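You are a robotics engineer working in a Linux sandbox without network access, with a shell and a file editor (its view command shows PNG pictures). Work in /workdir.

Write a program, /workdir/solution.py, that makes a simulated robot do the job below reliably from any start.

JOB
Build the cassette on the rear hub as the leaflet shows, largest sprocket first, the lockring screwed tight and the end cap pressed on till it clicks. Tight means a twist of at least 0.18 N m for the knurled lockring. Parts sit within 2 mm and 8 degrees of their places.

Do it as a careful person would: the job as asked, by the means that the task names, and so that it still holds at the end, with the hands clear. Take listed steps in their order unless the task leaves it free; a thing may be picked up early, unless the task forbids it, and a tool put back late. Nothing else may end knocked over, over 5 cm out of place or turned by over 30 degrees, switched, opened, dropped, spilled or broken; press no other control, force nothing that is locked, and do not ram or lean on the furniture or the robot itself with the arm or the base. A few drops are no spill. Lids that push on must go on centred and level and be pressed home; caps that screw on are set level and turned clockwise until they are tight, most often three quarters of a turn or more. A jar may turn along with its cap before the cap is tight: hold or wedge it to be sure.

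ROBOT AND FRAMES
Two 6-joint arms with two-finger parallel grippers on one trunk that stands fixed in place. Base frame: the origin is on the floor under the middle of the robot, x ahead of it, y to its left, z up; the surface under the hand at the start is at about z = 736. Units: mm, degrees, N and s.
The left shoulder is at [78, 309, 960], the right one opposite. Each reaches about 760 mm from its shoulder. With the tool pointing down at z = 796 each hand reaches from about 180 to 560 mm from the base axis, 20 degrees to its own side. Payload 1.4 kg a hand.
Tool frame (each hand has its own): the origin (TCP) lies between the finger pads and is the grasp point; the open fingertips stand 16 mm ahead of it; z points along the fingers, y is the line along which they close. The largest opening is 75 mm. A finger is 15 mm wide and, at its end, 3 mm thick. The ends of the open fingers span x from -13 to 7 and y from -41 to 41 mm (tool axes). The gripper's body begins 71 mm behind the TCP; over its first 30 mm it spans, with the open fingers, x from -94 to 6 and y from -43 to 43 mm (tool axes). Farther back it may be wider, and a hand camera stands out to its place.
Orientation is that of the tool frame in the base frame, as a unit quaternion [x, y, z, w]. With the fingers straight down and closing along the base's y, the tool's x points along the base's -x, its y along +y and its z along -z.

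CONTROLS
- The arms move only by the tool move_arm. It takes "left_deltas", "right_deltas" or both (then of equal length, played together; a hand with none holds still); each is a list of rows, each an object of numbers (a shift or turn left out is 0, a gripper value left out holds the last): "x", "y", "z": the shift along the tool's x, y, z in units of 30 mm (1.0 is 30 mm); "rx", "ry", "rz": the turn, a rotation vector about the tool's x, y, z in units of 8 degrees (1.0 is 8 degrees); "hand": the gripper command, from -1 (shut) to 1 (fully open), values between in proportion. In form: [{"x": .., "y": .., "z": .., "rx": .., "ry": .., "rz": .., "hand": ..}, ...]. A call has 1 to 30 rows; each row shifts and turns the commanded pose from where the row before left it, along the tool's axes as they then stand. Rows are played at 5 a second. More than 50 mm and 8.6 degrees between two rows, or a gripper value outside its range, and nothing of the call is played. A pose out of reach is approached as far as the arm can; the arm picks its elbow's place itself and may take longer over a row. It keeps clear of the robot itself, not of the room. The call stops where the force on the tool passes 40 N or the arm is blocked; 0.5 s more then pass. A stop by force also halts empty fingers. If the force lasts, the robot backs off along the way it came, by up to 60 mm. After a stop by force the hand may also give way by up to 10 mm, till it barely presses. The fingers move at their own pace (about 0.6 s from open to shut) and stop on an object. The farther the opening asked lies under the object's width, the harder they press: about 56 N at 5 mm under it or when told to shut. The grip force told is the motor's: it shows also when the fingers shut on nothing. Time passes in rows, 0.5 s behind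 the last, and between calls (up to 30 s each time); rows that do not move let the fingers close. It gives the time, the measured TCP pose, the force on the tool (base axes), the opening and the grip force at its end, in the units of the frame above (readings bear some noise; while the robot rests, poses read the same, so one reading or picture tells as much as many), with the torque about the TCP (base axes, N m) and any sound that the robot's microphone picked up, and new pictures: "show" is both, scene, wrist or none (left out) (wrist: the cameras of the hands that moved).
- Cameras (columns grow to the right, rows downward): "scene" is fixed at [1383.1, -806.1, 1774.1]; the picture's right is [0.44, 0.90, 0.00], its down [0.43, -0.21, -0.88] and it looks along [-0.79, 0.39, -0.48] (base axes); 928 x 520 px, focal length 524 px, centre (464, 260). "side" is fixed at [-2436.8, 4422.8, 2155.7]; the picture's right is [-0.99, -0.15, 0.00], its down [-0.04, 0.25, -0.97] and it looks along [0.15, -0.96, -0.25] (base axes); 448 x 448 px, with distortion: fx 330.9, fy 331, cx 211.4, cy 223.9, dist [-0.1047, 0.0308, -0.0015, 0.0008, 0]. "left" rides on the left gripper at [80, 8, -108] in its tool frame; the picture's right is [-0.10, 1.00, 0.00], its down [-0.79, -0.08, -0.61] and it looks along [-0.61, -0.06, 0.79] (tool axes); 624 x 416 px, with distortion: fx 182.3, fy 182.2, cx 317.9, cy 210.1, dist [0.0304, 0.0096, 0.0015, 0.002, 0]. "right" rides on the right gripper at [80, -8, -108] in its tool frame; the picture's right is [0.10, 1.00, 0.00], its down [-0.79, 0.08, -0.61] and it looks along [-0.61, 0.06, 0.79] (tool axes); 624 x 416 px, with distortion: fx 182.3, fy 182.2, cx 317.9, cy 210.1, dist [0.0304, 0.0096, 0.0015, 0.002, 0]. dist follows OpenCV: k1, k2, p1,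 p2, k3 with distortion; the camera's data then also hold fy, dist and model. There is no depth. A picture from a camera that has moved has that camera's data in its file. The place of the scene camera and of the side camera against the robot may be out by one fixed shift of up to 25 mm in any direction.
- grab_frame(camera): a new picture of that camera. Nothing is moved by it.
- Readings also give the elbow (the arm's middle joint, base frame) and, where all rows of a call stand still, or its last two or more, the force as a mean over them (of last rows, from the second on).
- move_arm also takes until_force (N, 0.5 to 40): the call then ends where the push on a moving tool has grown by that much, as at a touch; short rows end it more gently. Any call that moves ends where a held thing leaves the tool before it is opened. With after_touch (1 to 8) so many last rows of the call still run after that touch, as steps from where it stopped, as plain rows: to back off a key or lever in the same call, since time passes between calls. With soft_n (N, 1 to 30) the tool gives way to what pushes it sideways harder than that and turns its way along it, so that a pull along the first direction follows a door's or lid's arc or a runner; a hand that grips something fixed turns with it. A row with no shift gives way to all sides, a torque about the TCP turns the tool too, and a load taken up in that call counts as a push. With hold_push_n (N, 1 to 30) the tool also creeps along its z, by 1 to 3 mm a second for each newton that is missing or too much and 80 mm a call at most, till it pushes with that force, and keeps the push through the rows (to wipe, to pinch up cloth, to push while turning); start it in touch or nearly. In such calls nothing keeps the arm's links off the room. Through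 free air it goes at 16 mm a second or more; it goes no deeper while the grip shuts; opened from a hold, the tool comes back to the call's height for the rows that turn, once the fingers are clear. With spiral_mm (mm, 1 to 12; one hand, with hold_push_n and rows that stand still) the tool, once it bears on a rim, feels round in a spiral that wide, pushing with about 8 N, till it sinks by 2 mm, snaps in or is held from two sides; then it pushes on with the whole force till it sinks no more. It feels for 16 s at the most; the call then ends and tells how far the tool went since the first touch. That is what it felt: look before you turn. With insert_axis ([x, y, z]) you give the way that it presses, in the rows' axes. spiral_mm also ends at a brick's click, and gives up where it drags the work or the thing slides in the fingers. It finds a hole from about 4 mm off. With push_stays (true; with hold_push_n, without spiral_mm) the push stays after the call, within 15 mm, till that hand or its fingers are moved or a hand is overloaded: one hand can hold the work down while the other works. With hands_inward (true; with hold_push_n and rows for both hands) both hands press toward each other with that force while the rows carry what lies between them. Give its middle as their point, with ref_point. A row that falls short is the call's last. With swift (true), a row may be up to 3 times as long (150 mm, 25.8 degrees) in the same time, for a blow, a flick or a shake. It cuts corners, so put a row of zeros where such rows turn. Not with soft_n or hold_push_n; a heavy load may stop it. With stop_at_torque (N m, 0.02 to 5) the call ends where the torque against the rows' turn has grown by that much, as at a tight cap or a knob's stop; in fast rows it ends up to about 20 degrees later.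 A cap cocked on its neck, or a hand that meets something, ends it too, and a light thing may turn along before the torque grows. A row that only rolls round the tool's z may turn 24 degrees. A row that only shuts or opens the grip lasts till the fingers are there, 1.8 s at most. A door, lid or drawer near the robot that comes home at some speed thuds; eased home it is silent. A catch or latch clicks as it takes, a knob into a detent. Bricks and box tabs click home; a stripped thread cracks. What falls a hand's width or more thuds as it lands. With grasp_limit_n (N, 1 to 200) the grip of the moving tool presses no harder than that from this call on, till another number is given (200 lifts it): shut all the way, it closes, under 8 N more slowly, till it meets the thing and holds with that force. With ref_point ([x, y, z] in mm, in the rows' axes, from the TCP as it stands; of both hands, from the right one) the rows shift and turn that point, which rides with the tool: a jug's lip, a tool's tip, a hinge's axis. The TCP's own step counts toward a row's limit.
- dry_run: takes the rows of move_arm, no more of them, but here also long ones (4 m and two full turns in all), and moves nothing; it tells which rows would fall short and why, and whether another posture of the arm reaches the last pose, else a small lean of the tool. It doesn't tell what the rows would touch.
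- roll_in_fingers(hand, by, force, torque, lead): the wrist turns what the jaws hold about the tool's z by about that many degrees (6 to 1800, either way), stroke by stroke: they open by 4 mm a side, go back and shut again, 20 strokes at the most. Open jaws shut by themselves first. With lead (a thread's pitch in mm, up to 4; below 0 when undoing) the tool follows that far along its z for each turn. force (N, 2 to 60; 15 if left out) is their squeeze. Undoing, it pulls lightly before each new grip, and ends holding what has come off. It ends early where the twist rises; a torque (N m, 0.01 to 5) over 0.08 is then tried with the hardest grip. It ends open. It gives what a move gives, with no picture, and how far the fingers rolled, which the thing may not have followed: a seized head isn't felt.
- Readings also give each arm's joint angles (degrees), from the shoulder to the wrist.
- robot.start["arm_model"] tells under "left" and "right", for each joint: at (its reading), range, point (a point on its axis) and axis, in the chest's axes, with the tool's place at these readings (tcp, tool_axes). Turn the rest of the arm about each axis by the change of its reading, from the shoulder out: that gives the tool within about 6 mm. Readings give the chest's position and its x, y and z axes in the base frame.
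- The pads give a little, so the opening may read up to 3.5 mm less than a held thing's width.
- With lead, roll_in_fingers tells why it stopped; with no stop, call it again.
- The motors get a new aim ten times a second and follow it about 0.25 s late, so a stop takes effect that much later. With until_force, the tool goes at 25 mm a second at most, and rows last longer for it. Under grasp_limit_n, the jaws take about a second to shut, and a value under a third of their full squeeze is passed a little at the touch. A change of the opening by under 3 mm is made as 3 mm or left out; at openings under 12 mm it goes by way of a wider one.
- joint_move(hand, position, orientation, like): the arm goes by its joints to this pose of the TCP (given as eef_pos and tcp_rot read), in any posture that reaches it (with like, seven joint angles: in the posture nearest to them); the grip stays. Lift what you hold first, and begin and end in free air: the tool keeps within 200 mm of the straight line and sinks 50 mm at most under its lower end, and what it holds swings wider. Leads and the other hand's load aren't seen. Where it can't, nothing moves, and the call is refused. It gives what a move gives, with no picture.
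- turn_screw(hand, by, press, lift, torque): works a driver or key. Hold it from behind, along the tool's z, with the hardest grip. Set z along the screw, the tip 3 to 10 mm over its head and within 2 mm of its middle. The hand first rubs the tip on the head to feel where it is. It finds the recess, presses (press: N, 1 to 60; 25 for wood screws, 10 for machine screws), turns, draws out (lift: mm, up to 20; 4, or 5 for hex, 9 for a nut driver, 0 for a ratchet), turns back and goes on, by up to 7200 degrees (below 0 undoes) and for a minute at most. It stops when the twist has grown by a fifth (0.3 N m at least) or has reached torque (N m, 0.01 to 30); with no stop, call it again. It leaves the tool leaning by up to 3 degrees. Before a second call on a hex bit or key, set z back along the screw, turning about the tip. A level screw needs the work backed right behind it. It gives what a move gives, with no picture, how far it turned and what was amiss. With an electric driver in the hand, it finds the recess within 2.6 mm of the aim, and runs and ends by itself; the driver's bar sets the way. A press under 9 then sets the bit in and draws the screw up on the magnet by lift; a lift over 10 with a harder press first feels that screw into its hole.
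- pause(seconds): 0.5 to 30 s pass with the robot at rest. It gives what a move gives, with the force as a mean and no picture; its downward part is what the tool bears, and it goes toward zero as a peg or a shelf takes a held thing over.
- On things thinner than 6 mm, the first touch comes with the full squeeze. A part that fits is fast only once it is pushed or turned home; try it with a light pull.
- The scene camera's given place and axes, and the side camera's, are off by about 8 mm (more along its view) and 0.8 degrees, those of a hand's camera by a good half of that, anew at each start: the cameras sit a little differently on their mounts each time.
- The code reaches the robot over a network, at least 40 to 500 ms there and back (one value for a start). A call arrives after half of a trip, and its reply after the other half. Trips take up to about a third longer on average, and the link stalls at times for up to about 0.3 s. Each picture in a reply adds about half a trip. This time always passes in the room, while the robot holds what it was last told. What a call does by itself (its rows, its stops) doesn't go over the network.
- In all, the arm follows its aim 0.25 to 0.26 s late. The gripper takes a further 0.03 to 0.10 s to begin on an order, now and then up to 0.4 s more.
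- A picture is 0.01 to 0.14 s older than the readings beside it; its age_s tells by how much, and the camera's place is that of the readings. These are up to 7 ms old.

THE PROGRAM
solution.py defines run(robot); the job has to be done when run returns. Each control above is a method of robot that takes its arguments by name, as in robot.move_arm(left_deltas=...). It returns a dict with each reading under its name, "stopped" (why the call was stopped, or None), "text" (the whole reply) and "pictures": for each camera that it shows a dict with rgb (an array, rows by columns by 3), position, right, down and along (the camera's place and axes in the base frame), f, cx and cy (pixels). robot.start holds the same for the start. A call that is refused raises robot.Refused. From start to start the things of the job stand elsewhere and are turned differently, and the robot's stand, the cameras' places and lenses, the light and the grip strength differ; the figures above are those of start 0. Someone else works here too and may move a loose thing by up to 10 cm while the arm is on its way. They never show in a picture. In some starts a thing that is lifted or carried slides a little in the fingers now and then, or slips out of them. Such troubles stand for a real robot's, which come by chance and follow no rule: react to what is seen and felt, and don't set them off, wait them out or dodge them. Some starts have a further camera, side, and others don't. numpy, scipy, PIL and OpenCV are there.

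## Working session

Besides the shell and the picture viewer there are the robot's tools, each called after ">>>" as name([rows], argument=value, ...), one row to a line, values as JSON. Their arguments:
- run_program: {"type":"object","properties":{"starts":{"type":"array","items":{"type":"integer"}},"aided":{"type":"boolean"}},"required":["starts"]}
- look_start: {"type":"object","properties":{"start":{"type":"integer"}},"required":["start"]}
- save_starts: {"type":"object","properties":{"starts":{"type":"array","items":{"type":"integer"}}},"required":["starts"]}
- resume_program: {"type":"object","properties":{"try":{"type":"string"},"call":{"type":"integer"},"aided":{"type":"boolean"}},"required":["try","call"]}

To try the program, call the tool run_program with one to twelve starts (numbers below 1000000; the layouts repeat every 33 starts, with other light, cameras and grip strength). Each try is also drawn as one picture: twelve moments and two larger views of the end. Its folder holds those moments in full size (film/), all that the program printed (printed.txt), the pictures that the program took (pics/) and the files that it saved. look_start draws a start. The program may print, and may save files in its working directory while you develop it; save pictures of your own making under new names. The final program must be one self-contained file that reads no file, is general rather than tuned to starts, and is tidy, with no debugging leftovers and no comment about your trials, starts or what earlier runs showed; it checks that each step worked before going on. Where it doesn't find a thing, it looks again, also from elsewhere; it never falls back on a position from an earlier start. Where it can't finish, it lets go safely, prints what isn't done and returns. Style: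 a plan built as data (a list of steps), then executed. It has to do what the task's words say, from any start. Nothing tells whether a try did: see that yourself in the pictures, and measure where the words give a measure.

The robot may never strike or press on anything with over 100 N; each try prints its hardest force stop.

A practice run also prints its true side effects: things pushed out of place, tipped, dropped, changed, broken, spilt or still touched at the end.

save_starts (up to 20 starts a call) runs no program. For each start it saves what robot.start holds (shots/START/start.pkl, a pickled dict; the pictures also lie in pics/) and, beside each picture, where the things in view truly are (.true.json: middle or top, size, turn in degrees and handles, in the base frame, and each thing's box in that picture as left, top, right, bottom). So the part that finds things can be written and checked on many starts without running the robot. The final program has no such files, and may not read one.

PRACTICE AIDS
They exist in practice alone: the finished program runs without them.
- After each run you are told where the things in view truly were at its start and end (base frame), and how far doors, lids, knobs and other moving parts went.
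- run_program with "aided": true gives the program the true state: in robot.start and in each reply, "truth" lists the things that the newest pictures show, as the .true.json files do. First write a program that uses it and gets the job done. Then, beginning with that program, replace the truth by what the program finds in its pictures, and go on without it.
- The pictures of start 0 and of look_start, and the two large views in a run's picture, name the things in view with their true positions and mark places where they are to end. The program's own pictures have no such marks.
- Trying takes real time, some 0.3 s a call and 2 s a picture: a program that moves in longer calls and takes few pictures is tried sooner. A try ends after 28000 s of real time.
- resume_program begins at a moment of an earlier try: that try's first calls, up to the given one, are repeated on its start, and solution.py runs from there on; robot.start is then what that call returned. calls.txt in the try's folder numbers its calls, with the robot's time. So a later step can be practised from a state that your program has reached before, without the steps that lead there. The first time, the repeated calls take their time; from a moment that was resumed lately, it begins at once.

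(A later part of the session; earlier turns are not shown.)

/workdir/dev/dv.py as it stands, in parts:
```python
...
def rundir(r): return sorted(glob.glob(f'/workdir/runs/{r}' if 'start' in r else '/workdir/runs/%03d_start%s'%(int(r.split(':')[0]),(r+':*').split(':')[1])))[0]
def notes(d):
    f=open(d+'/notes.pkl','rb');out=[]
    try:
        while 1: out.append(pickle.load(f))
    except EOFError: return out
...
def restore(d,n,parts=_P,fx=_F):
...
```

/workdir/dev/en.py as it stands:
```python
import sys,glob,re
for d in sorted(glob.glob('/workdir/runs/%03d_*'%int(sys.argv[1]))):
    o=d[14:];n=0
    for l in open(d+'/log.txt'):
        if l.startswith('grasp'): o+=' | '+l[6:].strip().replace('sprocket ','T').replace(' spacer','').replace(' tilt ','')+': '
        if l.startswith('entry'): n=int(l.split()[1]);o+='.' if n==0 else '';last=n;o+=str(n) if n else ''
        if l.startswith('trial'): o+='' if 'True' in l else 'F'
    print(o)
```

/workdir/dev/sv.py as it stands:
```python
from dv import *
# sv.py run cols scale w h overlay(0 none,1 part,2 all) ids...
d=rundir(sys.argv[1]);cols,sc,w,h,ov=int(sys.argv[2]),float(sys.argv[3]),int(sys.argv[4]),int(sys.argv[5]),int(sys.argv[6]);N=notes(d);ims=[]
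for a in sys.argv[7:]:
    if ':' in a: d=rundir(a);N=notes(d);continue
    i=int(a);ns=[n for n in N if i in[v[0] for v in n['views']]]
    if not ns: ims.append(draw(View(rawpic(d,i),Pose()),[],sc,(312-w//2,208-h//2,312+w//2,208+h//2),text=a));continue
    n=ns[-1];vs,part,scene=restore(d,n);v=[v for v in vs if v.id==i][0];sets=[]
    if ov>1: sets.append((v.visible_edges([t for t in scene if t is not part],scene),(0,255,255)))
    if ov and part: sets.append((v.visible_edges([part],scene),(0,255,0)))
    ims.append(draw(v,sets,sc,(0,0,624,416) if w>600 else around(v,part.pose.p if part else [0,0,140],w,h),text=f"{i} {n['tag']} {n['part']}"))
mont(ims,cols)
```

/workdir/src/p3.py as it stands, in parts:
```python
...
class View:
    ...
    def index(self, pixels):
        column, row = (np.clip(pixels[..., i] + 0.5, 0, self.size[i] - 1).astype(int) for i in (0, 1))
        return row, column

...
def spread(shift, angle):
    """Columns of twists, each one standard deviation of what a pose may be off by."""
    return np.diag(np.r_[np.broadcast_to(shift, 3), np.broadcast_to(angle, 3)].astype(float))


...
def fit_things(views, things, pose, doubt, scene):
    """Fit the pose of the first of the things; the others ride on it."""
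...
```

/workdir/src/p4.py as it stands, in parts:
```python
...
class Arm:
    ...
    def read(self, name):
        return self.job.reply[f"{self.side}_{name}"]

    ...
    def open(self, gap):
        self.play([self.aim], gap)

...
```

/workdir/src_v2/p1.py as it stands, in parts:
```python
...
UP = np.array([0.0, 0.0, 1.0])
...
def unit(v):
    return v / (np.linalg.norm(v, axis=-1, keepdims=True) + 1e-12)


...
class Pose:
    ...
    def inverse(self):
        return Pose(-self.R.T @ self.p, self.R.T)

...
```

```bash
cd /workdir/dev; python en.py 26 | sed 's/left/L/g;s/right/R/g' | cut -c1-330; d=../runs/026_start48; awk '/== step 2/,0' $d/log.txt | grep -v '^look' | sed 's/ M\[[^]]*\]//' | cut -c1-210 | sed -n '14,75p'
```

```text
026_start13 | thick R20: . | T17 L40: . | thin 1 R20: . | T16 L40: . | thin 2 R20: . | T15 L40: .1 | thin 3 R20: . | T14 L40: . | thin 4 R20: . | T13 L40: . | thin 5 R20: . | T12 L40: . | thin 6 R20: . | T11 L40: .12 | lockring R20: . | lockring R20:  | end cap R20: .
026_start21 | thick R15: . | T17 L20: . | thin 1 R15: . | T16 L20: . | thin 2 R15: . | T15 L20: . | thin 3 R15: . | T14 L20: . | thin 4 R15: . | T13 L20: . | thin 5 R15: . | T12 L20: . | thin 6 R15: . | T11 L20: .12 | lockring R15: . | lockring R15:  | end cap R15: .
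026_start23 | thick R20: . | T17 L15: . | thin 1 R20: .1 | T16 L10: . | thin 2 R20: . | T15 L15: . | thin 3 R20: . | T14 L10: . | thin 4 R20: . | T13 L15: .1 | thin 5 R20: . | T12 L15: . | thin 6 R20: . | T11 L10: . | lockring R20: . | lockring L15:  | end cap R25: .1
026_start26 | thick R20: . | T17 L15: .1 | thin 1 R20: . | T16 L15: . | thin 2 R20: . | T15 L15: . | thin 3 R20: . | T14 L15: . | thin 4 R20: . | T13 L15: . | thin 5 R20: . | T12 L15: . | thin 6 R20: . | T11 L10: . | lockring R20: . | lockring L15:  | end cap R20: .
026_start30 | thick R25: . | T17 L40: . | thin 1 R20: . | T16 L40: .1 | thin 2 R20: . | T15 L40: . | thin 3 R20: . | T14 L40: . | thin 4 R20: . | T13 L40: . | thin 5 R20: . | T12 L40: . | thin 6 R25: .12 | T11 L40: . | lockring R25: . | lockring R25:  | end cap R25: .
026_start35 | thick R40: . | T17 L15: . | thin 1 R40: . | thin 1 R35:  | thin 1 R35: 
026_start39 | thick R30: . | T17 L15: .12 | thin 1 R30: . | T16 L5: . | thin 2 R30: . | T15 L15: . | thin 3 R30: . | T14 L10: . | thin 4 R30: . | T13 L15: . | thin 5 R30: .12 | T12 L15: . | thin 6 R30: .12.12 | T11 L10: .1 | lockring R30: . | lockring L15:  | end cap R30: .
026_start46 | thick R20: . | T17 L40: . | thin 1 R20: .12 | T16 L40: . | thin 2 R20: . | T15 L40: .1 | thin 3 R20: . | T14 L40: . | thin 4 R20: . | T13 L40: . | thin 5 R20: .1 | T12 L40: . | thin 6 R20: .12 | T11 L40: . | lockring R20: . | lockring R20:  | end cap R20: .
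026_start48 | thick R45: . | T17 L15: . | thin 1 R45: .1
026_start57 | thick R35: . | T17 L30: .12 | thin 1 R35: . | T16 L30: . | thin 2 R35: . | T15 L30: . | thin 3 R35: . | T14 L30: . | thin 4 R35: . | T13 L30: . | thin 5 R35: .1 | T12 L30: . | thin 6 R35: . | T11 L30: . | lockring R35: . | lockring L40:  | end cap R35: .
026_start61 | thick R15: . | T17 L35: . | thin 1 R15: .12. | T16 L35: . | thin 2 R15: . | T15 L35: . | thin 3 R15: . | T14 L35: . | thin 4 R15: . | T13 L35: . | thin 5 R15: . | T12 L35: . | thin 6 R15: . | T11 L35: . | lockring R20: . | lockring R15:  | end cap R20: .12
026_start89 | thick R30: .1 | T17 L30: . | thin 1 R25: . | T16 L35: 
   c97 t105 r 1r  p[400.0 2.0 783.1] F[-1.7 -2.1 0.2] g39.7/52  
closed 39.70 41.00 51.90 [1.0 1.6 -0.4 -0.1 -0.2 0.4]
   c99 t107 r 3r  p[400.4 2.9 792.6] F[0.2 0.1 -2.4] g39.7/52  
   c100 t111 r 17r  p[490.7 126.6 960.2] F[-5.3 -4.9 -1.1] g39.7/52  
   c102 t112 r 0r {'seconds': 0.5} p[490.7 126.6 960.3] F[-5.1 -4.9 -1.4] g39.7/52  
held thin spacer 1 (#35,#36) (0.48,0.54,0.66) 2 [-2.5 3.0 187.7 -0.3 0.3] 0.00 slip [-1.1 -0.0 1.4 -0.0 0.9 -0.0]
hubseen 0.68 [0.0 0.0 0.0]
   c105 t114 r 5r  p[493.5 123.0 920.6] F[-1.1 -1.0 0.7] g39.7/52  
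   c106 t115 r 1r  p[493.1 122.8 919.4] F[0.6 1.2 1.6] g39.7/52  
   c107 t116 r 1r  p[493.9 123.4 917.1] F[0.8 1.3 0.6] g39.7/52  
   c108 t117 r 1r  p[493.4 123.0 916.5] F[2.6 3.3 0.9] g39.7/52  
   c109 t118 r 1r  p[493.1 123.4 916.5] F[-0.8 0.2 -0.8] g39.7/52  
held thin spacer 1 (#37,#38) (0.59,0.57,0.66) 2 [0.4 -0.7 143.0 1.0 -1.2] 0.00 slip [-1.7 -0.0 1.6 0.0 -1.6 0.0]
   c112 t119 r 1r  p[493.8 125.1 921.9] F[3.5 3.0 1.4] g39.7/52  
   c113 t120 r 1r  p[492.4 124.3 918.8] F[1.1 2.6 1.5] g39.7/52  
held thin spacer 1 (#39,#40) (0.57,0.58,0.64) 0 [-1.2 -2.1 145.5 0.1 -0.1] 0.00 slip [-0.4 -0.0 -0.0 0.0 0.0 0.0]
   c116 t122 r 1r  p[493.4 126.2 919.9] F[-5.0 -6.2 -0.7] g39.7/52  
held thin spacer 1 (#41,#42) (0.51,0.54,0.65) 2 [2.3 0.8 147.1 0.4 -0.5] 0.00 slip [-1.8 -0.0 1.6 -0.0 -0.1 -0.0]
   c119 t124 r 7r  p[492.0 126.1 914.6] F[1.2 1.2 3.4] g39.7/52  
held thin spacer 1 (#43,#44) (0.57,0.60,0.64) 1 [-1.4 -0.9 141.7 -1.7 2.1] 0.00 slip [-0.0 0.0 -0.1 -0.0 2.9 0.0]
entry 0 [-1.4 -0.9 141.7] 139.00
   c122 t126 r 2r  p[491.6 126.2 912.7] F[2.8 2.6 4.0] g39.7/52  
held thin spacer 1 (#45,#46) (0.44,0.62,0.68) 2 [0.2 0.4 140.4 -4.3 5.3] 0.00 slip [-2.0 -0.0 0.5 -0.0 6.4 0.0]
entry 1 [0.2 0.4 140.4] 139.00
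   c125 t128 r 5r {'until_force': 15} p[492.6 125.9 910.4] F[-5.1 -5.7 -0.1] g39.7/51 stopped in row 5 (right hand): the force on the tool changed by as much as was asked; the commanded pose now lies on the row
   c126 t130 r 1r  p[492.7 125.4 910.7] F[1.2 1.0 1.1] g50.7/0  
   c127 t131 r 4r  p[494.8 127.2 955.7] F[-3.6 -3.9 -1.5] g50.7/0  
seated thin spacer 1 (#47,#48) 0.31 [0.3 0.1 2.3 -0.3 -0.4 -0.0]
!! Failed('the thin spacer 1 is not to be seen on the hub')
!! the thin spacer 1 is not to be seen on the hub
   c130 t134 r 9r  p[411.0 -94.2 960.7] F[-1.7 0.0 -1.1] g50.7/0  
   c131 t137 l 9r  p[366.6 327.1 962.6] F[2.1 0.4 1.1] g19.6/0  
hub (#51,#52) 0.66 [ 0.63 -0.25  0.    0.    0.   -0.15]
   c136 t140 l 10r  p[491.4 84.0 1001.0] F[-5.0 2.4 -2.8] g75.0/0  
   c138 t142 l 5r  p[518.7 155.8 1000.2] F[-1.4 0.0 -1.6] g75.0/0  
   c140 t145 l 9r  p[362.4 328.8 963.4] F[0.8 -0.1 1.0] g75.0/0  
fits thin spacer 1 (#53,#54) (0.54,0.80,0.54,0.66,0.58,0.57,0.60,0.58,0.59,0.59,0.58,0.50,0.71,0.40,0.55,0.57,0.51,0.69,0.55,0.71,0.60,0.72,0.64,0.58)
stray thin spacer 1 (#53,#54) 0.80 [-106.53 -113.82   10.49    5.38   -4.72   -1.35]
   c141 t149 r 7r  p[437.3 -18.2 832.4] F[-2.6 -1.5 0.7] g74.7/0  
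   c143 t151 r 5r  p[381.9 43.6 832.0] F[2.2 1.6 0.6] g74.7/0  
   c145 t153 r 8r  p[409.1 -94.8 960.8] F[1.1 0.8 -1.7] g74.7/0  
fits thin spacer 1 (#55,#56) (0.69)
close thin spacer 1 (#55,#56) 0.69 [-103.47 -114.16    2.42   10.84   -6.97   -1.37]
phase thin spacer 1 (#55,#56) (0.68) [-103.39 -114.09    2.03   10.62   -6.69   -1.39]
!! Failed('no way to take the thin spacer 1')
!! no way to take the thin spacer 1
   c146 t154 r 1r  p[408.6 -95.7 962.9] F[0.8 0.3 -0.3] g74.7/0  
   c147 t155 l 1r  p[362.3 329.5 962.9] F[1.5 0.5 1.6] g75.0/0  
hub (#59,#60) 0.66 [ 0.76 -0.43  0.    0.    0.   -0.43]
   c152 t158 r 6r  p[440.3 -20.5 962.7] F[-4.2 -3.5 -2.8] g74.7/0  
   c154 t160 r 5r  p[385.8 43.2 961.9] F[-4.9 -5.3 -2.5] g74.7/0  
   c156 t162 r 7r  p[408.5 -95.9 960.7] F[3.3 1.8 0.9] g74.7/0  
fits thin spacer 1 (#61,#62) (0.74,0.73,0.52,0.62,0.00,0.70,0.00,0.49,0.00,0.49,0.44,0.00,0.50,0.45,0.50,0.42,0.37,0.50,0.00,0.43,0.44,0.00,0.00,0.60)
stray thin spacer 1 (#61,#62) 0.74 [-103.79 -114.39    1.92   12.25    1.53   -2.06]
   c157 t166 r 7r  p[439.8 -18.3 825.7] F[-5.4 -4.4 0.5] g74.7/0  
   c159 t168 r 5r  p[384.3 42.7 824.7] F[-3.0 -3.6 0.8] g74.7/0  
   c161 t170 r 8r  p[408.3 -95.3 960.4] F[0.5 0.9 -2.0] g74.7/0  
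fits thin spacer 1 (#63,#64) (0.65)
close thin spacer 1 (#63,#64) 0.65 [-103.36 -114.03    1.92   10.33   -6.36   -1.14]
phase thin spacer 1 (#63,#64) (0.66) [-103.4  -114.06    2.12   10.08   -6.94   -1.07]
!! Failed('no way to take the thin spacer 1')
!! no way to take the thin spacer 1
```

```bash
cd /workdir/dev; export OMP_NUM_THREADS=1; python sv.py 26:48 4 3 110 90 1 41 42 45 46 47 48 53 54 55 56 26:35 47 48
```

```text
(no output)
```

View /workdir/v/a.png

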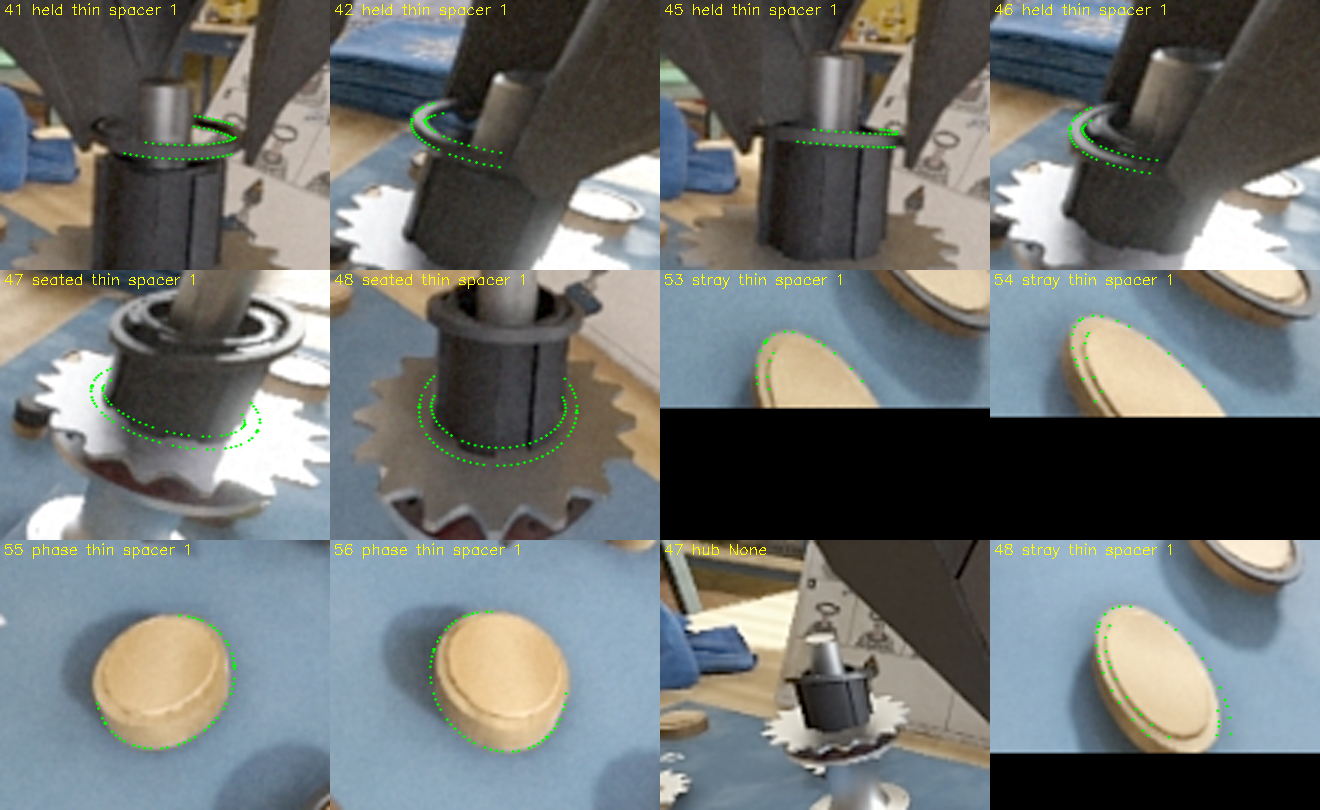

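```bash
cd /workdir/dev; d=../runs/026_start35; awk '/== step 2/,0' $d/log.txt | grep -v '^look' | sed 's/ M\[[^]]*\]//' | cut -c1-170 | awk '/^closed/,0' | grep -v ' 1r  ' | sed -n '1,62p'
```

```text
closed 40.00 41.00 55.80 [0.2 0.5 -1.5 -0.1 0.0 0.1]
   c90 t107 r 3r  p[390.6 -26.2 791.8] F[-0.5 -0.1 -1.8] g40.0/56  
   c91 t111 r 17r  p[479.9 100.4 961.7] F[-5.3 -4.2 -1.8] g40.0/56  
held thin spacer 1 (#34,#35) (0.73,0.68,0.74) 0 [-2.1 2.7 188.0 0.4 -0.2] -0.00 slip [-0.4 0.0 0.6 -0.0 -0.0 -0.0]
hubseen 0.70 [0.0 -0.0 0.0]
   c94 t114 r 5r  p[481.0 98.8 921.6] F[-0.5 0.6 1.3] g40.0/56  
held thin spacer 1 (#36,#37) (0.65,0.66,0.68) 0 [-1.3 -0.9 144.9 -0.0 0.4] -0.00 slip [0.1 0.0 -0.1 0.0 -0.0 0.0]
held thin spacer 1 (#38,#39) (0.65,0.66,0.67) 0 [0.2 -0.2 145.1 0.1 0.1] -0.00 slip [0.1 -0.0 -0.2 -0.0 0.0 0.0]
   c107 t124 r 5r  p[482.3 100.0 913.9] F[1.9 1.7 5.3] g40.0/56  
held thin spacer 1 (#40,#41) (0.38,0.66,0.69) 1 [0.1 0.0 140.6 -5.7 7.8] -0.00 slip [0.3 -0.0 -0.2 -0.0 10.1 -0.0]
entry 0 [0.1 0.0 140.6] 139.00
   c110 t127 r 5r {'until_force': 15} p[482.6 99.5 911.2] F[-4.8 -4.0 -0.5] g40.0/56 stopped in row 5 (right hand): the force on the tool changed by as much as was asked;
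   c112 t130 r 4r  p[486.8 101.1 957.9] F[-2.6 -3.5 -1.7] g50.8/0  
seated thin spacer 1 (#42,#43) 0.32 [-0.1 0.6 1.9 -0.2 0.1 0.0]
!! Failed('the thin spacer 1 is not to be seen on the hub')
!! the thin spacer 1 is not to be seen on the hub
   c115 t133 r 9r  p[407.6 -125.8 961.1] F[-0.1 -0.6 -0.3] g50.8/0  
   c116 t135 l 7r  p[351.6 298.0 963.9] F[3.1 -0.3 0.3] g19.7/0  
hub (#46,#47) 0.67 [ 0.51 -0.17  0.    0.    0.    0.25]
   c121 t140 l 10r  p[477.8 59.9 999.5] F[-5.0 4.7 -3.8] g75.0/0  
   c123 t142 l 5r  p[511.5 130.1 1002.5] F[-3.2 0.8 -0.8] g75.0/0  
   c125 t145 l 9r  p[351.8 302.7 963.5] F[0.9 -1.0 1.6] g75.0/0  
fits thin spacer 1 (#48,#49) (0.45,0.68,0.45,0.54,0.55,0.57,0.57,0.51,0.56,0.54,0.54,0.50,0.59,0.57,0.57,0.54,0.54,0.58,0.57,0.53,0.48,0.51,0.45,0.39)
stray thin spacer 1 (#48,#49) 0.68 [-106.44 -114.59   10.82    8.86    2.03    7.06]
   c126 t149 r 7r  p[429.7 -50.2 831.9] F[-3.9 -3.1 1.3] g75.0/0  
   c128 t151 r 5r  p[377.2 14.8 832.5] F[-3.6 -2.5 0.6] g75.0/0  
   c130 t154 r 8r  p[402.5 -121.8 961.6] F[3.2 1.2 1.7] g75.0/0  
fits thin spacer 1 (#50,#51) (0.64)
close thin spacer 1 (#50,#51) 0.64 [-104.18 -114.21    3.22   11.17   -6.19    7.97]
phase thin spacer 1 (#50,#51) (0.65) [-104.35 -114.11    3.27   11.16   -6.04    7.95]
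grasp thin spacer 1 right tilt 35
route [-95.0 -20.0 -95.0 -20.0]
watch 208.56 (70,210,42,20)
   c132 t157 l 8r  p[507.8 223.8 905.8] F[-4.4 0.9 -1.1] g20.1/0  
   c133 t160 r 7r  p[390.0 -31.1 821.8] F[-2.4 -1.3 2.3] g50.8/0  
onpost thin spacer 1 (#52) 0.63 [-0.4 0.7 0.0 0.0 0.0 0.0]
   c135 t162 r 5r  p[391.3 -30.1 787.6] F[-1.9 -1.0 1.7] g50.8/0  
   c139 t165 r 4r  p[397.5 -24.7 779.7] F[0.4 1.0 3.1] g50.8/0  
closed 37.20 41.00 55.80 [4.4 1.8 4.7 0.8 -1.4 0.2]
closed 37.10 41.00 56.50 [6.3 3.2 4.4 0.7 -1.4 0.2]
closed 37.10 41.00 55.30 [4.9 2.8 4.6 0.8 -1.7 0.1]
closed 36.90 41.00 55.70 [8.1 5.0 4.3 0.9 -1.8 0.3]
!! Failed('the thin spacer 1 could not be gripped')
!! the thin spacer 1 could not be gripped
   c175 t202 l 8r  p[351.7 300.2 961.8] F[3.1 0.3 0.7] g20.1/0  
   c176 t203 r 4r  p[357.6 -50.7 787.2] F[2.3 1.0 -2.9] g50.8/0  
   c177 t206 r 8r  p[372.7 -142.9 937.0] F[-3.1 -1.2 -1.8] g50.8/0  
   c180 t208 r 0r {'seconds': 0.5} p[372.6 -142.9 937.0] F[-2.3 -1.9 -0.8] g50.8/0  
hub (#61,#62) 0.68 [ 0.55 -0.13  0.    0.    0.    0.12]
   c184 t211 r 6r  p[412.4 -61.3 945.2] F[-1.8 -0.7 -0.1] g75.0/0  
   c186 t213 r 5r  p[364.7 6.2 950.6] F[-2.6 -3.3 -0.6] g75.0/0  
   c188 t215 r 7r  p[392.4 -128.9 955.9] F[2.7 1.4 1.8] g75.0/0  
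fits thin spacer 1 (#63,#64) (0.78,0.76,0.51,0.59,0.46,0.51,0.46,0.52,0.46,0.50,0.53,0.53,0.45,0.51,0.00,0.73,0.00,0.51,0.46,0.00,0.49,0.46,0.42,0.47)
stray thin spacer 1 (#63,#64) 0.78 [-104.44 -114.48    3.46   23.06    6.45    5.84]
   c189 t219 r 7r  p[423.2 -51.8 823.3] F[-2.6 -2.2 0.3] g75.0/0  
   c191 t221 r 5r  p[373.0 11.9 820.9] F[-2.6 -3.0 0.6] g75.0/0  
   c193 t224 r 8r  p[400.1 -126.1 959.9] F[0.4 1.3 -0.7] g75.0/0  
fits thin spacer 1 (#65,#66) (0.69)
close thin spacer 1 (#65,#66) 0.69 [-104.39 -114.07    2.74   22.76    6.5     5.81]
phase thin spacer 1 (#65,#66) (0.69) [-104.41 -113.95    2.57   23.56    6.85    5.78]
grasp thin spacer 1 right tilt 35
route [-95.0 -20.0 -95.0 -20.0]
```

```bash
cd /workdir/dev; export OMP_NUM_THREADS=1; d=../runs/026_start89; awk '/== step 3/,0' $d/log.txt | grep -v '^look' | sed 's/ M\[[^]]*\]//' | cut -c1-200 | awk '/^closed/,0' | grep -v ' 1r  ' | sed -n '1,24p'; grep -n -B3 -A3 "does not reach" ../runs/026_start23/log.txt | sed 's/ M\[[^]]*\]//' | cut -c1-330 | head -12; grep -n "passed 40\|force on" ../runs/026_start61/log.txt | cut -c1-300
```

```text
closed 66.70 68.86 54.20 [0.4 0.4 -0.9 0.1 -0.1 0.0]
   c143 t149 l 3r  p[392.7 266.6 793.2] F[0.3 -0.1 -2.8] g66.7/54  
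   c144 t151 l 20r  p[438.6 226.9 815.2] F[-1.2 0.4 0.6] g0.0/42 stopped in row 4 (left hand): the held thing left the tool; the commanded pose is now the measured one stopped in row 4 (left hand): th
!! Failed('stopped in row 4 (left hand): the held thing left the tool; the commanded pose is now the measured one')
!! stopped in row 4 (left hand): the held thing left the tool; the commanded pose is now the measured one
   c147 t155 r 7r  p[421.2 -242.1 964.0] F[0.8 0.8 -1.0] g19.7/0  
   c148 t157 l 4r  p[440.0 226.7 864.3] F[0.5 -0.5 -1.8] g74.9/0  
   c149 t159 l 7r  p[394.3 184.1 966.8] F[-1.3 0.8 -2.0] g74.9/0  
hub (#56,#57) 0.64 [ 0.5  -0.21  0.    0.    0.   -0.12]
   c154 t162 l 4r  p[447.1 178.1 963.9] F[-4.8 0.9 -2.2] g74.9/0  
   c156 t164 l 5r  p[463.6 259.6 964.7] F[-2.3 0.0 -0.6] g74.9/0  
   c158 t166 l 5r  p[391.6 185.3 965.8] F[2.7 -0.1 0.5] g74.9/0  
fits sprocket 16 (#58,#59) (0.23,0.29,0.66,0.45,0.72,0.65,0.70,0.65,0.65,0.40,0.44,0.70,0.66,0.66,0.45,0.44,0.71,0.41,0.36,0.42,0.66,0.36,0.72,0.45)
stray sprocket 16 (#58,#59) 0.72 [145.44 259.79  14.93   1.46  42.16  -3.91]
   c159 t171 l 11r  p[651.3 203.1 839.8] F[-7.7 0.7 0.0] g74.9/0  
   c161 t173 l 5r  p[658.7 282.6 841.5] F[-5.9 -0.4 2.0] g74.9/0  
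   c163 t176 l 11r  p[395.9 184.0 965.4] F[3.9 -0.7 0.8] g74.9/0  
fits sprocket 16 (#60,#61) (0.28)
close sprocket 16 (#60,#61) 0.28 [154.86 259.11  22.36   4.41  50.17  -5.11]
   c164 t178 l 6r  p[429.1 59.6 964.5] F[-0.4 0.8 0.3] g74.9/0  
   c166 t180 l 5r  p[463.7 129.5 962.3] F[-4.0 1.0 -1.4] g74.9/0  
   c168 t182 l 5r  p[393.6 186.1 964.5] F[2.5 -1.4 0.7] g74.9/0  
fits sprocket 16 (#62,#63) (0.19,0.00,0.70,0.39,0.35,0.63,0.71,0.68,0.60,0.72,0.34,0.34,0.54,0.00,0.39,0.74,0.00,0.26,0.00,0.70,0.40,0.68,0.68,0.72)
stray sprocket 16 (#62,#63) 0.74 [128.18  47.03   9.13   1.78  45.34   3.33]
69-   c55 t55 r 7r {'until_force': 15} p[405.4 74.5 881.7] F[4.5 4.8 3.0] g39.8/54  
70-   c56 t56 r 1r  p[405.1 73.8 880.6] F[-1.5 -0.1 -0.8] g50.7/0  
71-   c57 t58 r 5r  p[402.7 73.0 945.0] F[-3.1 -3.5 -0.5] g50.7/0  right hand out of reach, approached as far as the arm can: row 4 (row 4: joint 4 at its end (1 is at the shoulder); short by 5.0 mm and 0.0 degrees)
72:!! Failed('the right arm does not reach')
73:!! the right arm does not reach
74-   c58 t60 r 9r  p[311.4 -145.8 959.2] F[2.6 2.1 1.9] g50.7/0  
75-   c59 t62 l 5r  p[304.1 280.6 957.7] F[0.7 -0.8 -0.3] g20.3/0  
76-look left #21 0.74 [-0.4 -0.9 0.3 0.0 -0.2 -0.2]
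964:   c727 t731 r 1r  p[557.3 -200.0 790.0] F[-0.7 0.3 -0.4] M[-0.02, 0.01, 0.0] g28.0/5 stopped in row 1 (right hand): the force on the tool passed its limit at 40 N (the readings are from after the stop); the commanded pose is now the measured one stops so far: 1, the hardest at 40 N stopped in r
```

```bash
cd /workdir/dev; export OMP_NUM_THREADS=1; sed -n '950,985p' ../runs/026_start61/log.txt | sed 's/ M\[[^]]*\]//' | cut -c1-130; grep "^phase\|^close " ../runs/026_start89/log.txt | cut -c1-220 | head -12; python sv.py 26:89 2 1.2 624 416 0 58 59
```

```text
   c715 t719 r 3r  p[355.3 -278.8 962.5] F[-0.7 -0.9 -1.4] g49.2/0  
watch 235.03 (50,240,42,30)
   c716 t720 l 6r  p[485.2 64.5 944.0] F[2.7 -0.5 1.8] g20.4/0  
   c717 t723 r 10r  p[560.8 -200.2 834.7] F[-6.8 -1.0 -0.4] g31.2/0  
look right #241 0.62 [2.0 -2.7 0.8 -0.2 0.3 -0.4]
onpost end cap (#241) 0.79 [-0.2 0.0 0.0 0.0 0.0 0.0]
   c719 t725 r 5r  p[558.2 -199.1 802.1] F[0.3 0.3 0.5] g31.2/0  
look right #242 0.69 [-0.3 0.1 -0.0 -0.0 0.1 0.1]
   c721 t726 r 1r  p[556.5 -199.9 800.6] F[3.3 0.7 0.9] g31.2/0  
   c722 t726 r 1r  p[556.6 -200.7 800.5] F[1.4 0.5 0.3] g31.2/0  
   c723 t728 r 3r  p[556.3 -199.7 791.2] F[-0.2 -0.8 2.6] g31.2/0  
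   c724 t728 r 1r  p[556.3 -199.7 791.4] F[0.3 -0.1 1.5] g31.2/0  
   c725 t729 r 1r  p[556.3 -199.7 791.4] F[0.9 -0.3 2.0] g31.2/0  
   c726 t730 r 1r  p[556.7 -200.2 789.3] F[1.3 0.4 0.9] g31.2/0  
   c727 t731 r 1r  p[557.3 -200.0 790.0] F[-0.7 0.3 -0.4] g28.0/5 stopped in row 1 (right hand): the force on the tool passed its 
look right #243 0.69 [0.1 0.1 -0.4 0.2 -0.1 0.1]
closed 28.00 20.80 5.40 [0.9 0.9 0.0 0.2 -0.4 0.3]
   c729 t732 r 1r  p[557.3 -200.1 789.9] F[0.2 0.1 1.2] g30.8/0  stops so far: 1, the hardest at 40 N
   c730 t732 r 1r  p[555.4 -201.2 788.3] F[0.7 -0.2 0.9] g30.8/0  stops so far: 1, the hardest at 40 N
   c731 t733 r 1r  p[555.4 -201.6 788.2] F[-2.6 0.1 -0.1] g30.8/0  stops so far: 1, the hardest at 40 N
   c732 t734 r 1r  p[555.6 -200.5 789.1] F[-4.5 -0.3 -0.2] g30.8/0  stops so far: 1, the hardest at 40 N
   c733 t735 r 1r  p[555.0 -201.3 788.2] F[2.2 0.8 0.4] g30.8/0  stops so far: 1, the hardest at 40 N
   c734 t736 r 1r  p[556.2 -201.6 789.2] F[-4.7 -1.3 1.1] g30.8/0  stops so far: 1, the hardest at 40 N
   c735 t736 r 1r  p[556.4 -201.6 789.5] F[-3.7 -1.0 0.3] g30.8/0  stops so far: 1, the hardest at 40 N
   c736 t737 r 1r  p[556.4 -201.5 790.7] F[-5.1 -1.8 -0.1] g19.6/50  stops so far: 1, the hardest at 40 N
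look right #244 0.68 [-0.2 0.9 0.3 -0.1 -0.0 -0.0]
closed 19.60 20.80 50.10 [0.0 0.2 1.1 -0.1 0.0 -0.2]
   c738 t739 r 3r  p[555.8 -202.4 798.2] F[6.3 1.9 -0.9] g19.6/50  stops so far: 1, the hardest at 40 N
   c739 t742 r 15r  p[481.2 -78.2 969.6] F[-5.5 -3.0 -2.8] g19.6/50  stops so far: 1, the hardest at 40 N
look right #245 0.61 [0.0 0.4 -0.6 -0.3 -0.0 -0.1]
look left #246 0.61 [0.6 2.0 -0.5 0.1 0.2 0.3]
held end cap (#245,#246) (0.56,0.40,0.72) 2 [2.4 3.8 185.9 0.2 -0.3] -0.00 slip [-1.7 0.0 0.7 0.0 0.0 0.0]
hubseen 0.58 [0.0 -0.0 0.0]
   c742 t744 r 4r  p[478.0 -81.8 949.1] F[6.4 3.5 2.4] g19.6/50  stops so far: 1, the hardest at 40 N
   c743 t745 r 1r  p[477.9 -82.0 947.6] F[4.3 2.4 1.0] g19.6/50  stops so far: 1, the hardest at 40 N
   c744 t746 r 1r  p[477.9 -82.0 947.6] F[5.2 2.3 1.1] g19.6/50  stops so far: 1, the hardest at 40 N
close sprocket 16 (#60,#61) 0.28 [154.86 259.11  22.36   4.41  50.17  -5.11]
close sprocket 16 (#64,#65) 0.44 [135.9   46.38   2.83  -3.15  43.86  -8.17]
close sprocket 16 (#68,#69) 0.00 [207.96 -12.1   13.59   3.38  43.34   9.28]
close sprocket 16 (#72,#73) 0.42 [127.07 -34.3   10.36   1.94  40.94   5.38]
close sprocket 16 (#76,#77) 0.00 [202.36 -15.71  17.5   -0.66  41.47   3.94]
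close sprocket 16 (#80,#81) 0.57 [127.05 206.58  10.24  -0.12  47.4   -0.2 ]
phase sprocket 16 (#80,#81) (0.62,0.58,0.62,0.58,0.58,0.63,0.57,0.63,0.57,0.57,0.57,0.57,0.46,0.58,0.58,0.57) [127.26 206.23  10.    63.86  12.76 145.53]
close sprocket 16 (#88,#89) 0.78 [303.01  85.33  28.69   6.36  23.15 -11.34]
phase sprocket 16 (#88,#89) (0.77,0.77,0.76,0.76,0.76,0.76,0.77,0.75,0.77,0.76,0.77,0.77,0.77,0.76,0.76,0.77) [303.2   85.1   28.93  33.07  -9.33 164.6 ]
close sprocket 16 (#96,#97) 0.56 [179.19 130.86  14.56   0.76  36.8    4.76]
phase sprocket 16 (#96,#97) (0.57,0.58,0.57,0.56,0.57,0.57,0.57,0.57,0.57,0.57,0.57,0.57,0.58,0.57,0.57,0.57) [179.79 130.79  14.11   7.85  36.32  26.03]
close sprocket 16 (#104,#105) 0.81 [288.23   2.29  26.66   2.4   25.34  16.34]
```

View /workdir/v/a.png

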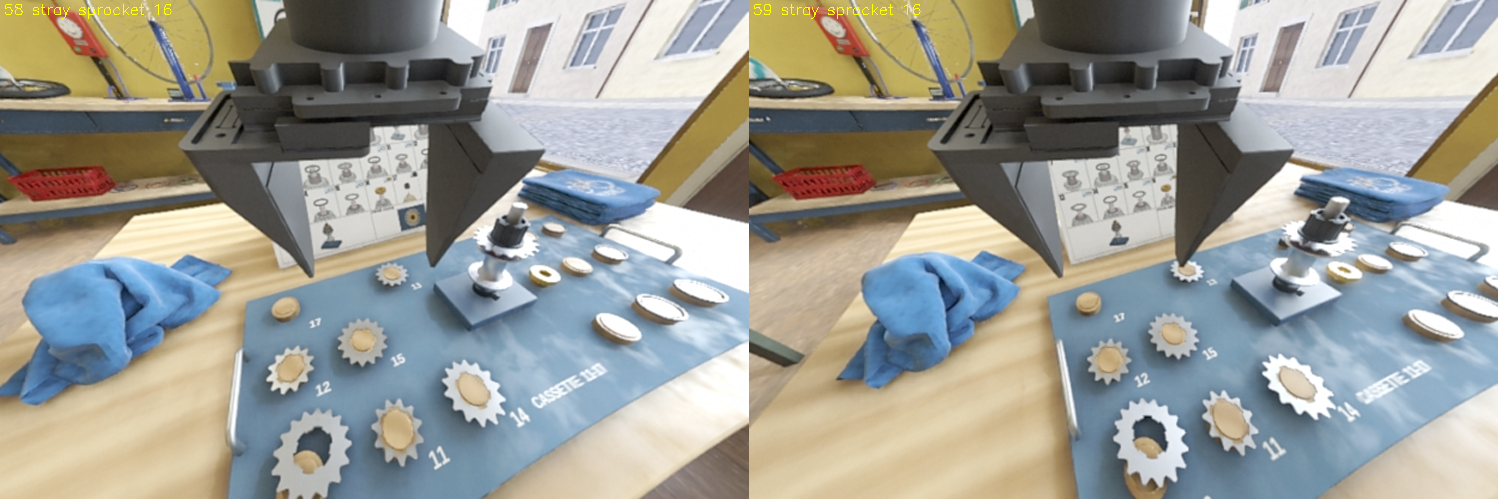

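```bash
cd /workdir/dev; export OMP_NUM_THREADS=1; grep -H -m1 -B3 "left the tool" ../runs/*/log.txt | sed 's/ M\[[^]]*\]//' | cut -c9-150; python - <<'E'
from dv import *
N=notes(rundir('26:89'));n=[n for n in N if n['tag']=='stray'][0]
for t in n['truth']:
    if t['name'][:5] in('sixte','casse','freeh'): print(t)
E
grep -h "^held" ../runs/026*/log.txt | awk '{for(i=1;i<=NF;i++) if($i ~ /^\(0\./) print $2,$(i+1)}' | sort | uniq -c
```

```text
017_start46/log.txt-   c72 t70 l 5r  p[611.9 175.0 818.7] F[0.0 0.2 -3.1] g70.2/58  
017_start46/log.txt-watch 219.62 (80,210,42,10)
017_start46/log.txt-   c73 t72 r 8r  p[537.2 -225.7 890.1] F[-7.7 -2.0 -1.8] g19.8/0  
017_start46/log.txt:   c74 t74 l 17r  p[472.1 127.8 917.4] F[1.1 -0.8 -0.2] g0.0/40 stopped in row 6 (left hand): the held thing left the tool

018_start46/log.txt-look left #146 0.58 [0.5 -0.4 -0.3 -0.1 0.1 -0.2]
018_start46/log.txt-closed 54.60 56.41 58.10 [0.1 -0.4 -0.0 0.0 0.1 -0.4]
018_start46/log.txt-   c414 t415 l 3r  p[603.7 -11.7 783.7] F[0.5 -1.0 -1.9] g54.6/58  
018_start46/log.txt:   c415 t418 l 17r  p[507.3 -4.5 918.8] F[-1.6 0.9 -1.5] g0.0/39 stopped in row 10 (left hand): the held thing left the to

026_start35/log.txt-look right #69 0.68 [0.1 0.2 0.9 -0.0 -0.0 0.1]
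026_start35/log.txt-closed 37.60 41.00 56.40 [-0.4 -0.8 2.0 -0.0 0.1 -0.0]
026_start35/log.txt-   c211 t245 r 3r  p[395.9 -27.1 779.7] F[1.6 2.6 -10.2] g37.6/56  
026_start35/log.txt:   c212 t248 r 30r  p[388.3 18.0 809.1] F[0.4 0.5 -0.7] g0.0/36 stopped in row 8 (right hand): the held thing left the too

026_start89/log.txt-look left #53 0.59 [-0.0 0.1 -0.7 0.1 -0.2 0.2]
026_start89/log.txt-closed 66.70 68.86 54.20 [0.4 0.4 -0.9 0.1 -0.1 0.0]
026_start89/log.txt-   c143 t149 l 3r  p[392.7 266.6 793.2] F[0.3 -0.1 -2.8] g66.7/54  
026_start89/log.txt:   c144 t151 l 20r  p[438.6 226.9 815.2] F[-1.2 0.4 0.6] g0.0/42 stopped in row 4 (left hand): the held thing left the too
{'name': 'sixteen tooth sprocket', 'centre': [415.0, 250.0, 772.0], 'size': [68.0, 68.0, 2.0], 'yaw': -80.0, 'tilt': 18, 'foot_top_z': [757.0, 788.0]}
{'name': 'freehub stand', 'centre': [516.0, -21.0, 842.0], 'size': [120.0, 84.0, 163.0], 'yaw': -86.0, 'tilt': 0, 'foot_top_z': [761.0, 924.0]}
     37 end 0
      1 end 2
     35 lockring 0
    258 sprocket 0
      5 sprocket 1
     47 thick 0
      1 thick 1
    201 thin 0
     31 thin 1
     14 thin 2
```

```bash
cd /workdir/dev; export OMP_NUM_THREADS=1; grep -H "^held.*) 2 \[" ../runs/026*/log.txt | cut -c13-170 | sed 's/.log.txt:held//; s/-0\.0\b/0/g; s/ 0\.0\b/ 0/g'; cat > t20.py <<'E'
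from dv import *
import re
# closed-picture fit versus later broad fits
def one(d):
    N=notes(d);out=[]
    for i,n in enumerate(N):
        if n['tag']!='onpost': continue
        j=next((k for k in range(i+1,len(N)) if N[k]['tag'] in('held','onpost')),None)
        if j is None or N[j]['tag']!='held': continue
        ids=[v[0] for v in N[j]['views']];c=[m for m in N[i+1:j] if m['tag']=='look' and m['views'][0][1][2]<170 and m['text'].split()[1]==N[i-1]['text'].split()[1]][-1]
        c=dict(c,part=n['part']);vs,part,scene=restore(d,c);cam=vs[0].camera;p0=part.pose
        f=fit_things(vs,[part],p0,spread((1,1,0),(0,0,bool(part.teeth))),scene)
        fw=unit(cam.R[:,2]*[1,1,0]);a=(f.pose.p-p0.p)@fw;rel=cam.inverse()@p0;est=[]
        for m in N[j:]:
            if m['tag']=='onpost' or len(est)>=2: break
            if m['tag']!='held': continue
            vs,part,scene=restore(d,m);e=vs[0].camera@rel;fw=unit(vs[0].camera.R[:,2]*[1,1,0])
            g=fit_things(vs,[part],e,np.c_[np.r_[1.5*fw,0,0,0],np.r_[0.3*UP,0,0,0],np.r_[0,0,0,UP*bool(part.teeth)]],scene);est.append((g.pose.p-e.p)@fw)
        out.append((d[-2:],part.name,a,np.mean(est),f.support))
    return out
from multiprocessing import Pool
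R=sum(Pool(2).map(one,sorted(glob.glob('/workdir/runs/026*'))),[])
for k in('thi','spr','loc','end'):
    A=np.array([r[2:] for r in R if r[1][:3]==k]);print(k,len(A),'mean',A.mean(0),'sd',A.std(0),'diff sd',(A[:,0]-A[:,1]).std(),'min sup',A[:,2].min())
for r in R:
    if max(abs(r[2]),abs(r[3]))>1.1: print(r[:2],np.array(r[2:]))
E
time python t20.py
```

```text
start21 thin spacer 4 (#113,#114) (0.60,0.63,0.67) 2 [-0.3 0.4 144.5 -2.3 2.6] -0.00 slip [-0.6 0 -0.4 0 3.3 0]
start30 thin spacer 4 (#106,#107) (0.41,0.50,0.75) 2 [4.0 -0.5 190.4 -0.2 0.3] -0.00 slip [-1.7 0 -2.0 0 0.1 0]
start30 thin spacer 4 (#108,#109) (0.44,0.45,0.64) 2 [0.0 -0.2 144.0 0 -0.1] -0.00 slip [-1.9 0 -1.4 0 -0.2 0]
start30 thin spacer 4 (#110,#111) (0.34,0.44,0.64) 2 [0 -0.2 137.9 0.2 -0.5] -0.00 slip [-2.0 0 -1.7 0 -0.3 0]
start30 thin spacer 6 (#152,#153) (0.61,0.62,0.67) 2 [1.3 0.6 147.7 -1.8 2.8] -0.00 slip [0.2 0 -0.8 0 3.6 0]
start46 thin spacer 1 (#47,#48) (0.54,0.56,0.62) 2 [-0.6 -0.2 141.2 -0.7 1.9] -0.00 slip [0 0 -1.6 0 2.1 0]
start46 thin spacer 5 (#153,#154) (0.58,0.58,0.65) 2 [-1.2 0.7 147.1 -0.6 0.8] 0.00 slip [0.8 0 -1.3 0 0.9 0]
start46 thin spacer 5 (#159,#160) (0.55,0.55,0.62) 2 [-0.7 -0.2 142.1 -0.3 0.7] 0.00 slip [0.6 0 -1.5 0 1.2 0]
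start46 thin spacer 6 (#187,#188) (0.55,0.54,0.63) 2 [0.3 -0.2 143.3 -3.3 6.6] -0.00 slip [-0.6 0 -1.2 0 8.4 0]
start48 thin spacer 1 (#35,#36) (0.48,0.54,0.66) 2 [-2.5 3.0 187.7 -0.3 0.3] 0.00 slip [-1.1 0 1.4 0 0.9 0]
start48 thin spacer 1 (#37,#38) (0.59,0.57,0.66) 2 [0.4 -0.7 143.0 1.0 -1.2] 0.00 slip [-1.7 0 1.6 0 -1.6 0]
start48 thin spacer 1 (#41,#42) (0.51,0.54,0.65) 2 [2.3 0.8 147.1 0.4 -0.5] 0.00 slip [-1.8 0 1.6 0 -0.1 0]
start48 thin spacer 1 (#45,#46) (0.44,0.62,0.68) 2 [0.2 0.4 140.4 -4.3 5.3] 0.00 slip [-2.0 0 0.5 0 6.4 0]
start61 thin spacer 1 (#44,#45) (0.57,0.62,0.68) 2 [0.4 -0.4 147.2 1.4 -2.0] -0.00 slip [-0.6 0 -0.7 0 -4.2 0]
start61 end cap (#245,#246) (0.56,0.40,0.72) 2 [2.4 3.8 185.9 0.2 -0.3] -0.00 slip [-1.7 0 0.7 0 0 0]
thi 69 mean [0.25 0.14 0.72] sd [0.61 0.64 0.04] diff sd 0.602375608829922 min sup 0.5997088998049863
spr 66 mean [0.42 0.12 0.72] sd [0.7  0.65 0.04] diff sd 0.6173423169107982 min sup 0.5826687599296113
loc 9 mean [ 0.2  -0.29  0.71] sd [0.34 0.37 0.05] diff sd 0.1890798597609977 min sup 0.6419435959726831
end 9 mean [0.7  0.78 0.81] sd [0.32 0.38 0.01] diff sd 0.2612905001720182 min sup 0.7908523242130101
('13', 'thick spacer') [1.34 0.28 0.72]
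('13', 'sprocket 17') [1.73 0.64 0.7 ]
('13', 'sprocket 15') [3.11 0.78 0.75]
('13', 'sprocket 11') [1.58 1.46 0.69]
('23', 'thin spacer 1') [0.17 1.3  0.69]
('30', 'sprocket 15') [1.66 0.31 0.75]
('30', 'thin spacer 4') [4.17 1.16 0.67]
('30', 'end cap') [0.97 1.29 0.82]
('39', 'thin spacer 4') [1.2  0.88 0.77]
('39', 'thin spacer 6') [0.78 1.55 0.75]
('46', 'thick spacer') [-0.1  -1.23  0.74]
('46', 'sprocket 17') [2.24 0.52 0.63]
('46', 'sprocket 16') [-0.13  1.45  0.68]
('46', 'sprocket 14') [1.48 1.46 0.58]
('46', 'sprocket 11') [3.24 2.05 0.59]
('48', 'thin spacer 1') [1.54 2.74 0.76]
('57', 'sprocket 13') [-0.27 -1.34  0.72]
('61', 'sprocket 15') [ 1.11 -0.27  0.72]
('61', 'sprocket 12') [0.94 1.44 0.71]
('61', 'end cap') [1.24 1.34 0.8 ]
real	0m14.924s
user	0m25.669s
sys	0m0.964s
```

```bash
cd /workdir/dev; export OMP_NUM_THREADS=1; python - <<'E'
s=open('t20.py').read()
s=s.replace("f=fit_things(vs,[part],p0,spread((1,1,0),(0,0,bool(part.teeth))),scene)","""ray=unit(p0.p-cam.p);sd=unit(np.cross(ray,UP));D=np.c_[np.r_[1.5*np.cross(sd,ray),0,0,0],np.r_[sd,0,0,0],np.r_[float(sys.argv[1])*ray,0,0,0],np.r_[0,0,0,UP*bool(part.teeth)]]
        f=fit_things(vs,[part],p0,D,scene)""")
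s=s.replace("a=(f.pose.p-p0.p)@fw","a=(f.pose.p-p0.p)@np.c_[fw,UP]").replace("0.3*UP","1.5*UP").replace("(g.pose.p-e.p)@fw","(g.pose.p-e.p)@np.c_[fw,UP]").replace("a,np.mean(est),f.support","*a,*np.mean(est,0)")
s=s[:s.index("for k in('thi'")]+'''
for k in('thi','spr','loc','end'):
    A=np.array([r[2:] for r in R if r[1][:3]==k]);print(k,len(A),'mean',A.mean(0),'sd',A.std(0),'diff sd',(A[:,:2]-A[:,2:]).std(0),'max',abs(A[:,:2]-A[:,2:]).max(0),abs(A[:,2:]).max(0))
'''
open('t20.py','w').write(s)
E
python t20.py 0; python t20.py 0.3;python t20.py 1.2
```

```text
thi 69 mean [ 0.07  0.1   0.17 -0.05] sd [0.19 0.27 0.67 0.51] diff sd [0.64 0.44] max [2.71 1.19] [2.79 2.17]
spr 66 mean [0.07 0.14 0.13 0.17] sd [0.09 0.21 0.67 0.31] diff sd [0.63 0.35] max [1.77 1.28] [2.07 0.8 ]
loc 9 mean [ 0.05  0.07 -0.3   0.39] sd [0.09 0.14 0.37 0.14] diff sd [0.33 0.25] max [0.77 0.62] [0.81 0.62]
end 9 mean [0.23 0.31 0.78 0.28] sd [0.13 0.16 0.37 0.29] diff sd [0.31 0.26] max [0.98 0.46] [1.32 0.69]
thi 69 mean [ 0.25 -0.02  0.17 -0.05] sd [0.3  0.35 0.67 0.51] diff sd [0.55 0.39] max [2.56 1.09] [2.79 2.17]
spr 66 mean [ 0.22 -0.    0.13  0.17] sd [0.32 0.28 0.67 0.31] diff sd [0.65 0.36] max [1.6 0.9] [2.07 0.8 ]
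loc 9 mean [ 0.27 -0.1  -0.3   0.39] sd [0.26 0.26 0.37 0.14] diff sd [0.43 0.36] max [1.23 1.  ] [0.81 0.62]
end 9 mean [0.26 0.29 0.78 0.28] sd [0.1  0.24 0.37 0.29] diff sd [0.34 0.27] max [0.99 0.45] [1.32 0.69]
thi 69 mean [ 0.99 -0.5   0.17 -0.05] sd [1.26 1.   0.67 0.51] diff sd [1.16 0.87] max [5.15 4.7 ] [2.79 2.17]
spr 66 mean [ 0.41 -0.13  0.13  0.17] sd [1.01 0.45 0.67 0.31] diff sd [0.92 0.47] max [3.47 1.39] [2.07 0.8 ]
loc 9 mean [ 0.78 -0.53 -0.3   0.39] sd [0.9  0.69 0.37 0.14] diff sd [0.96 0.76] max [2.49 2.17] [0.81 0.62]
end 9 mean [0.52 0.04 0.78 0.28] sd [1.12 0.92 0.37 0.29] diff sd [1.17 0.82] max [2.06 1.67] [1.32 0.69]
```

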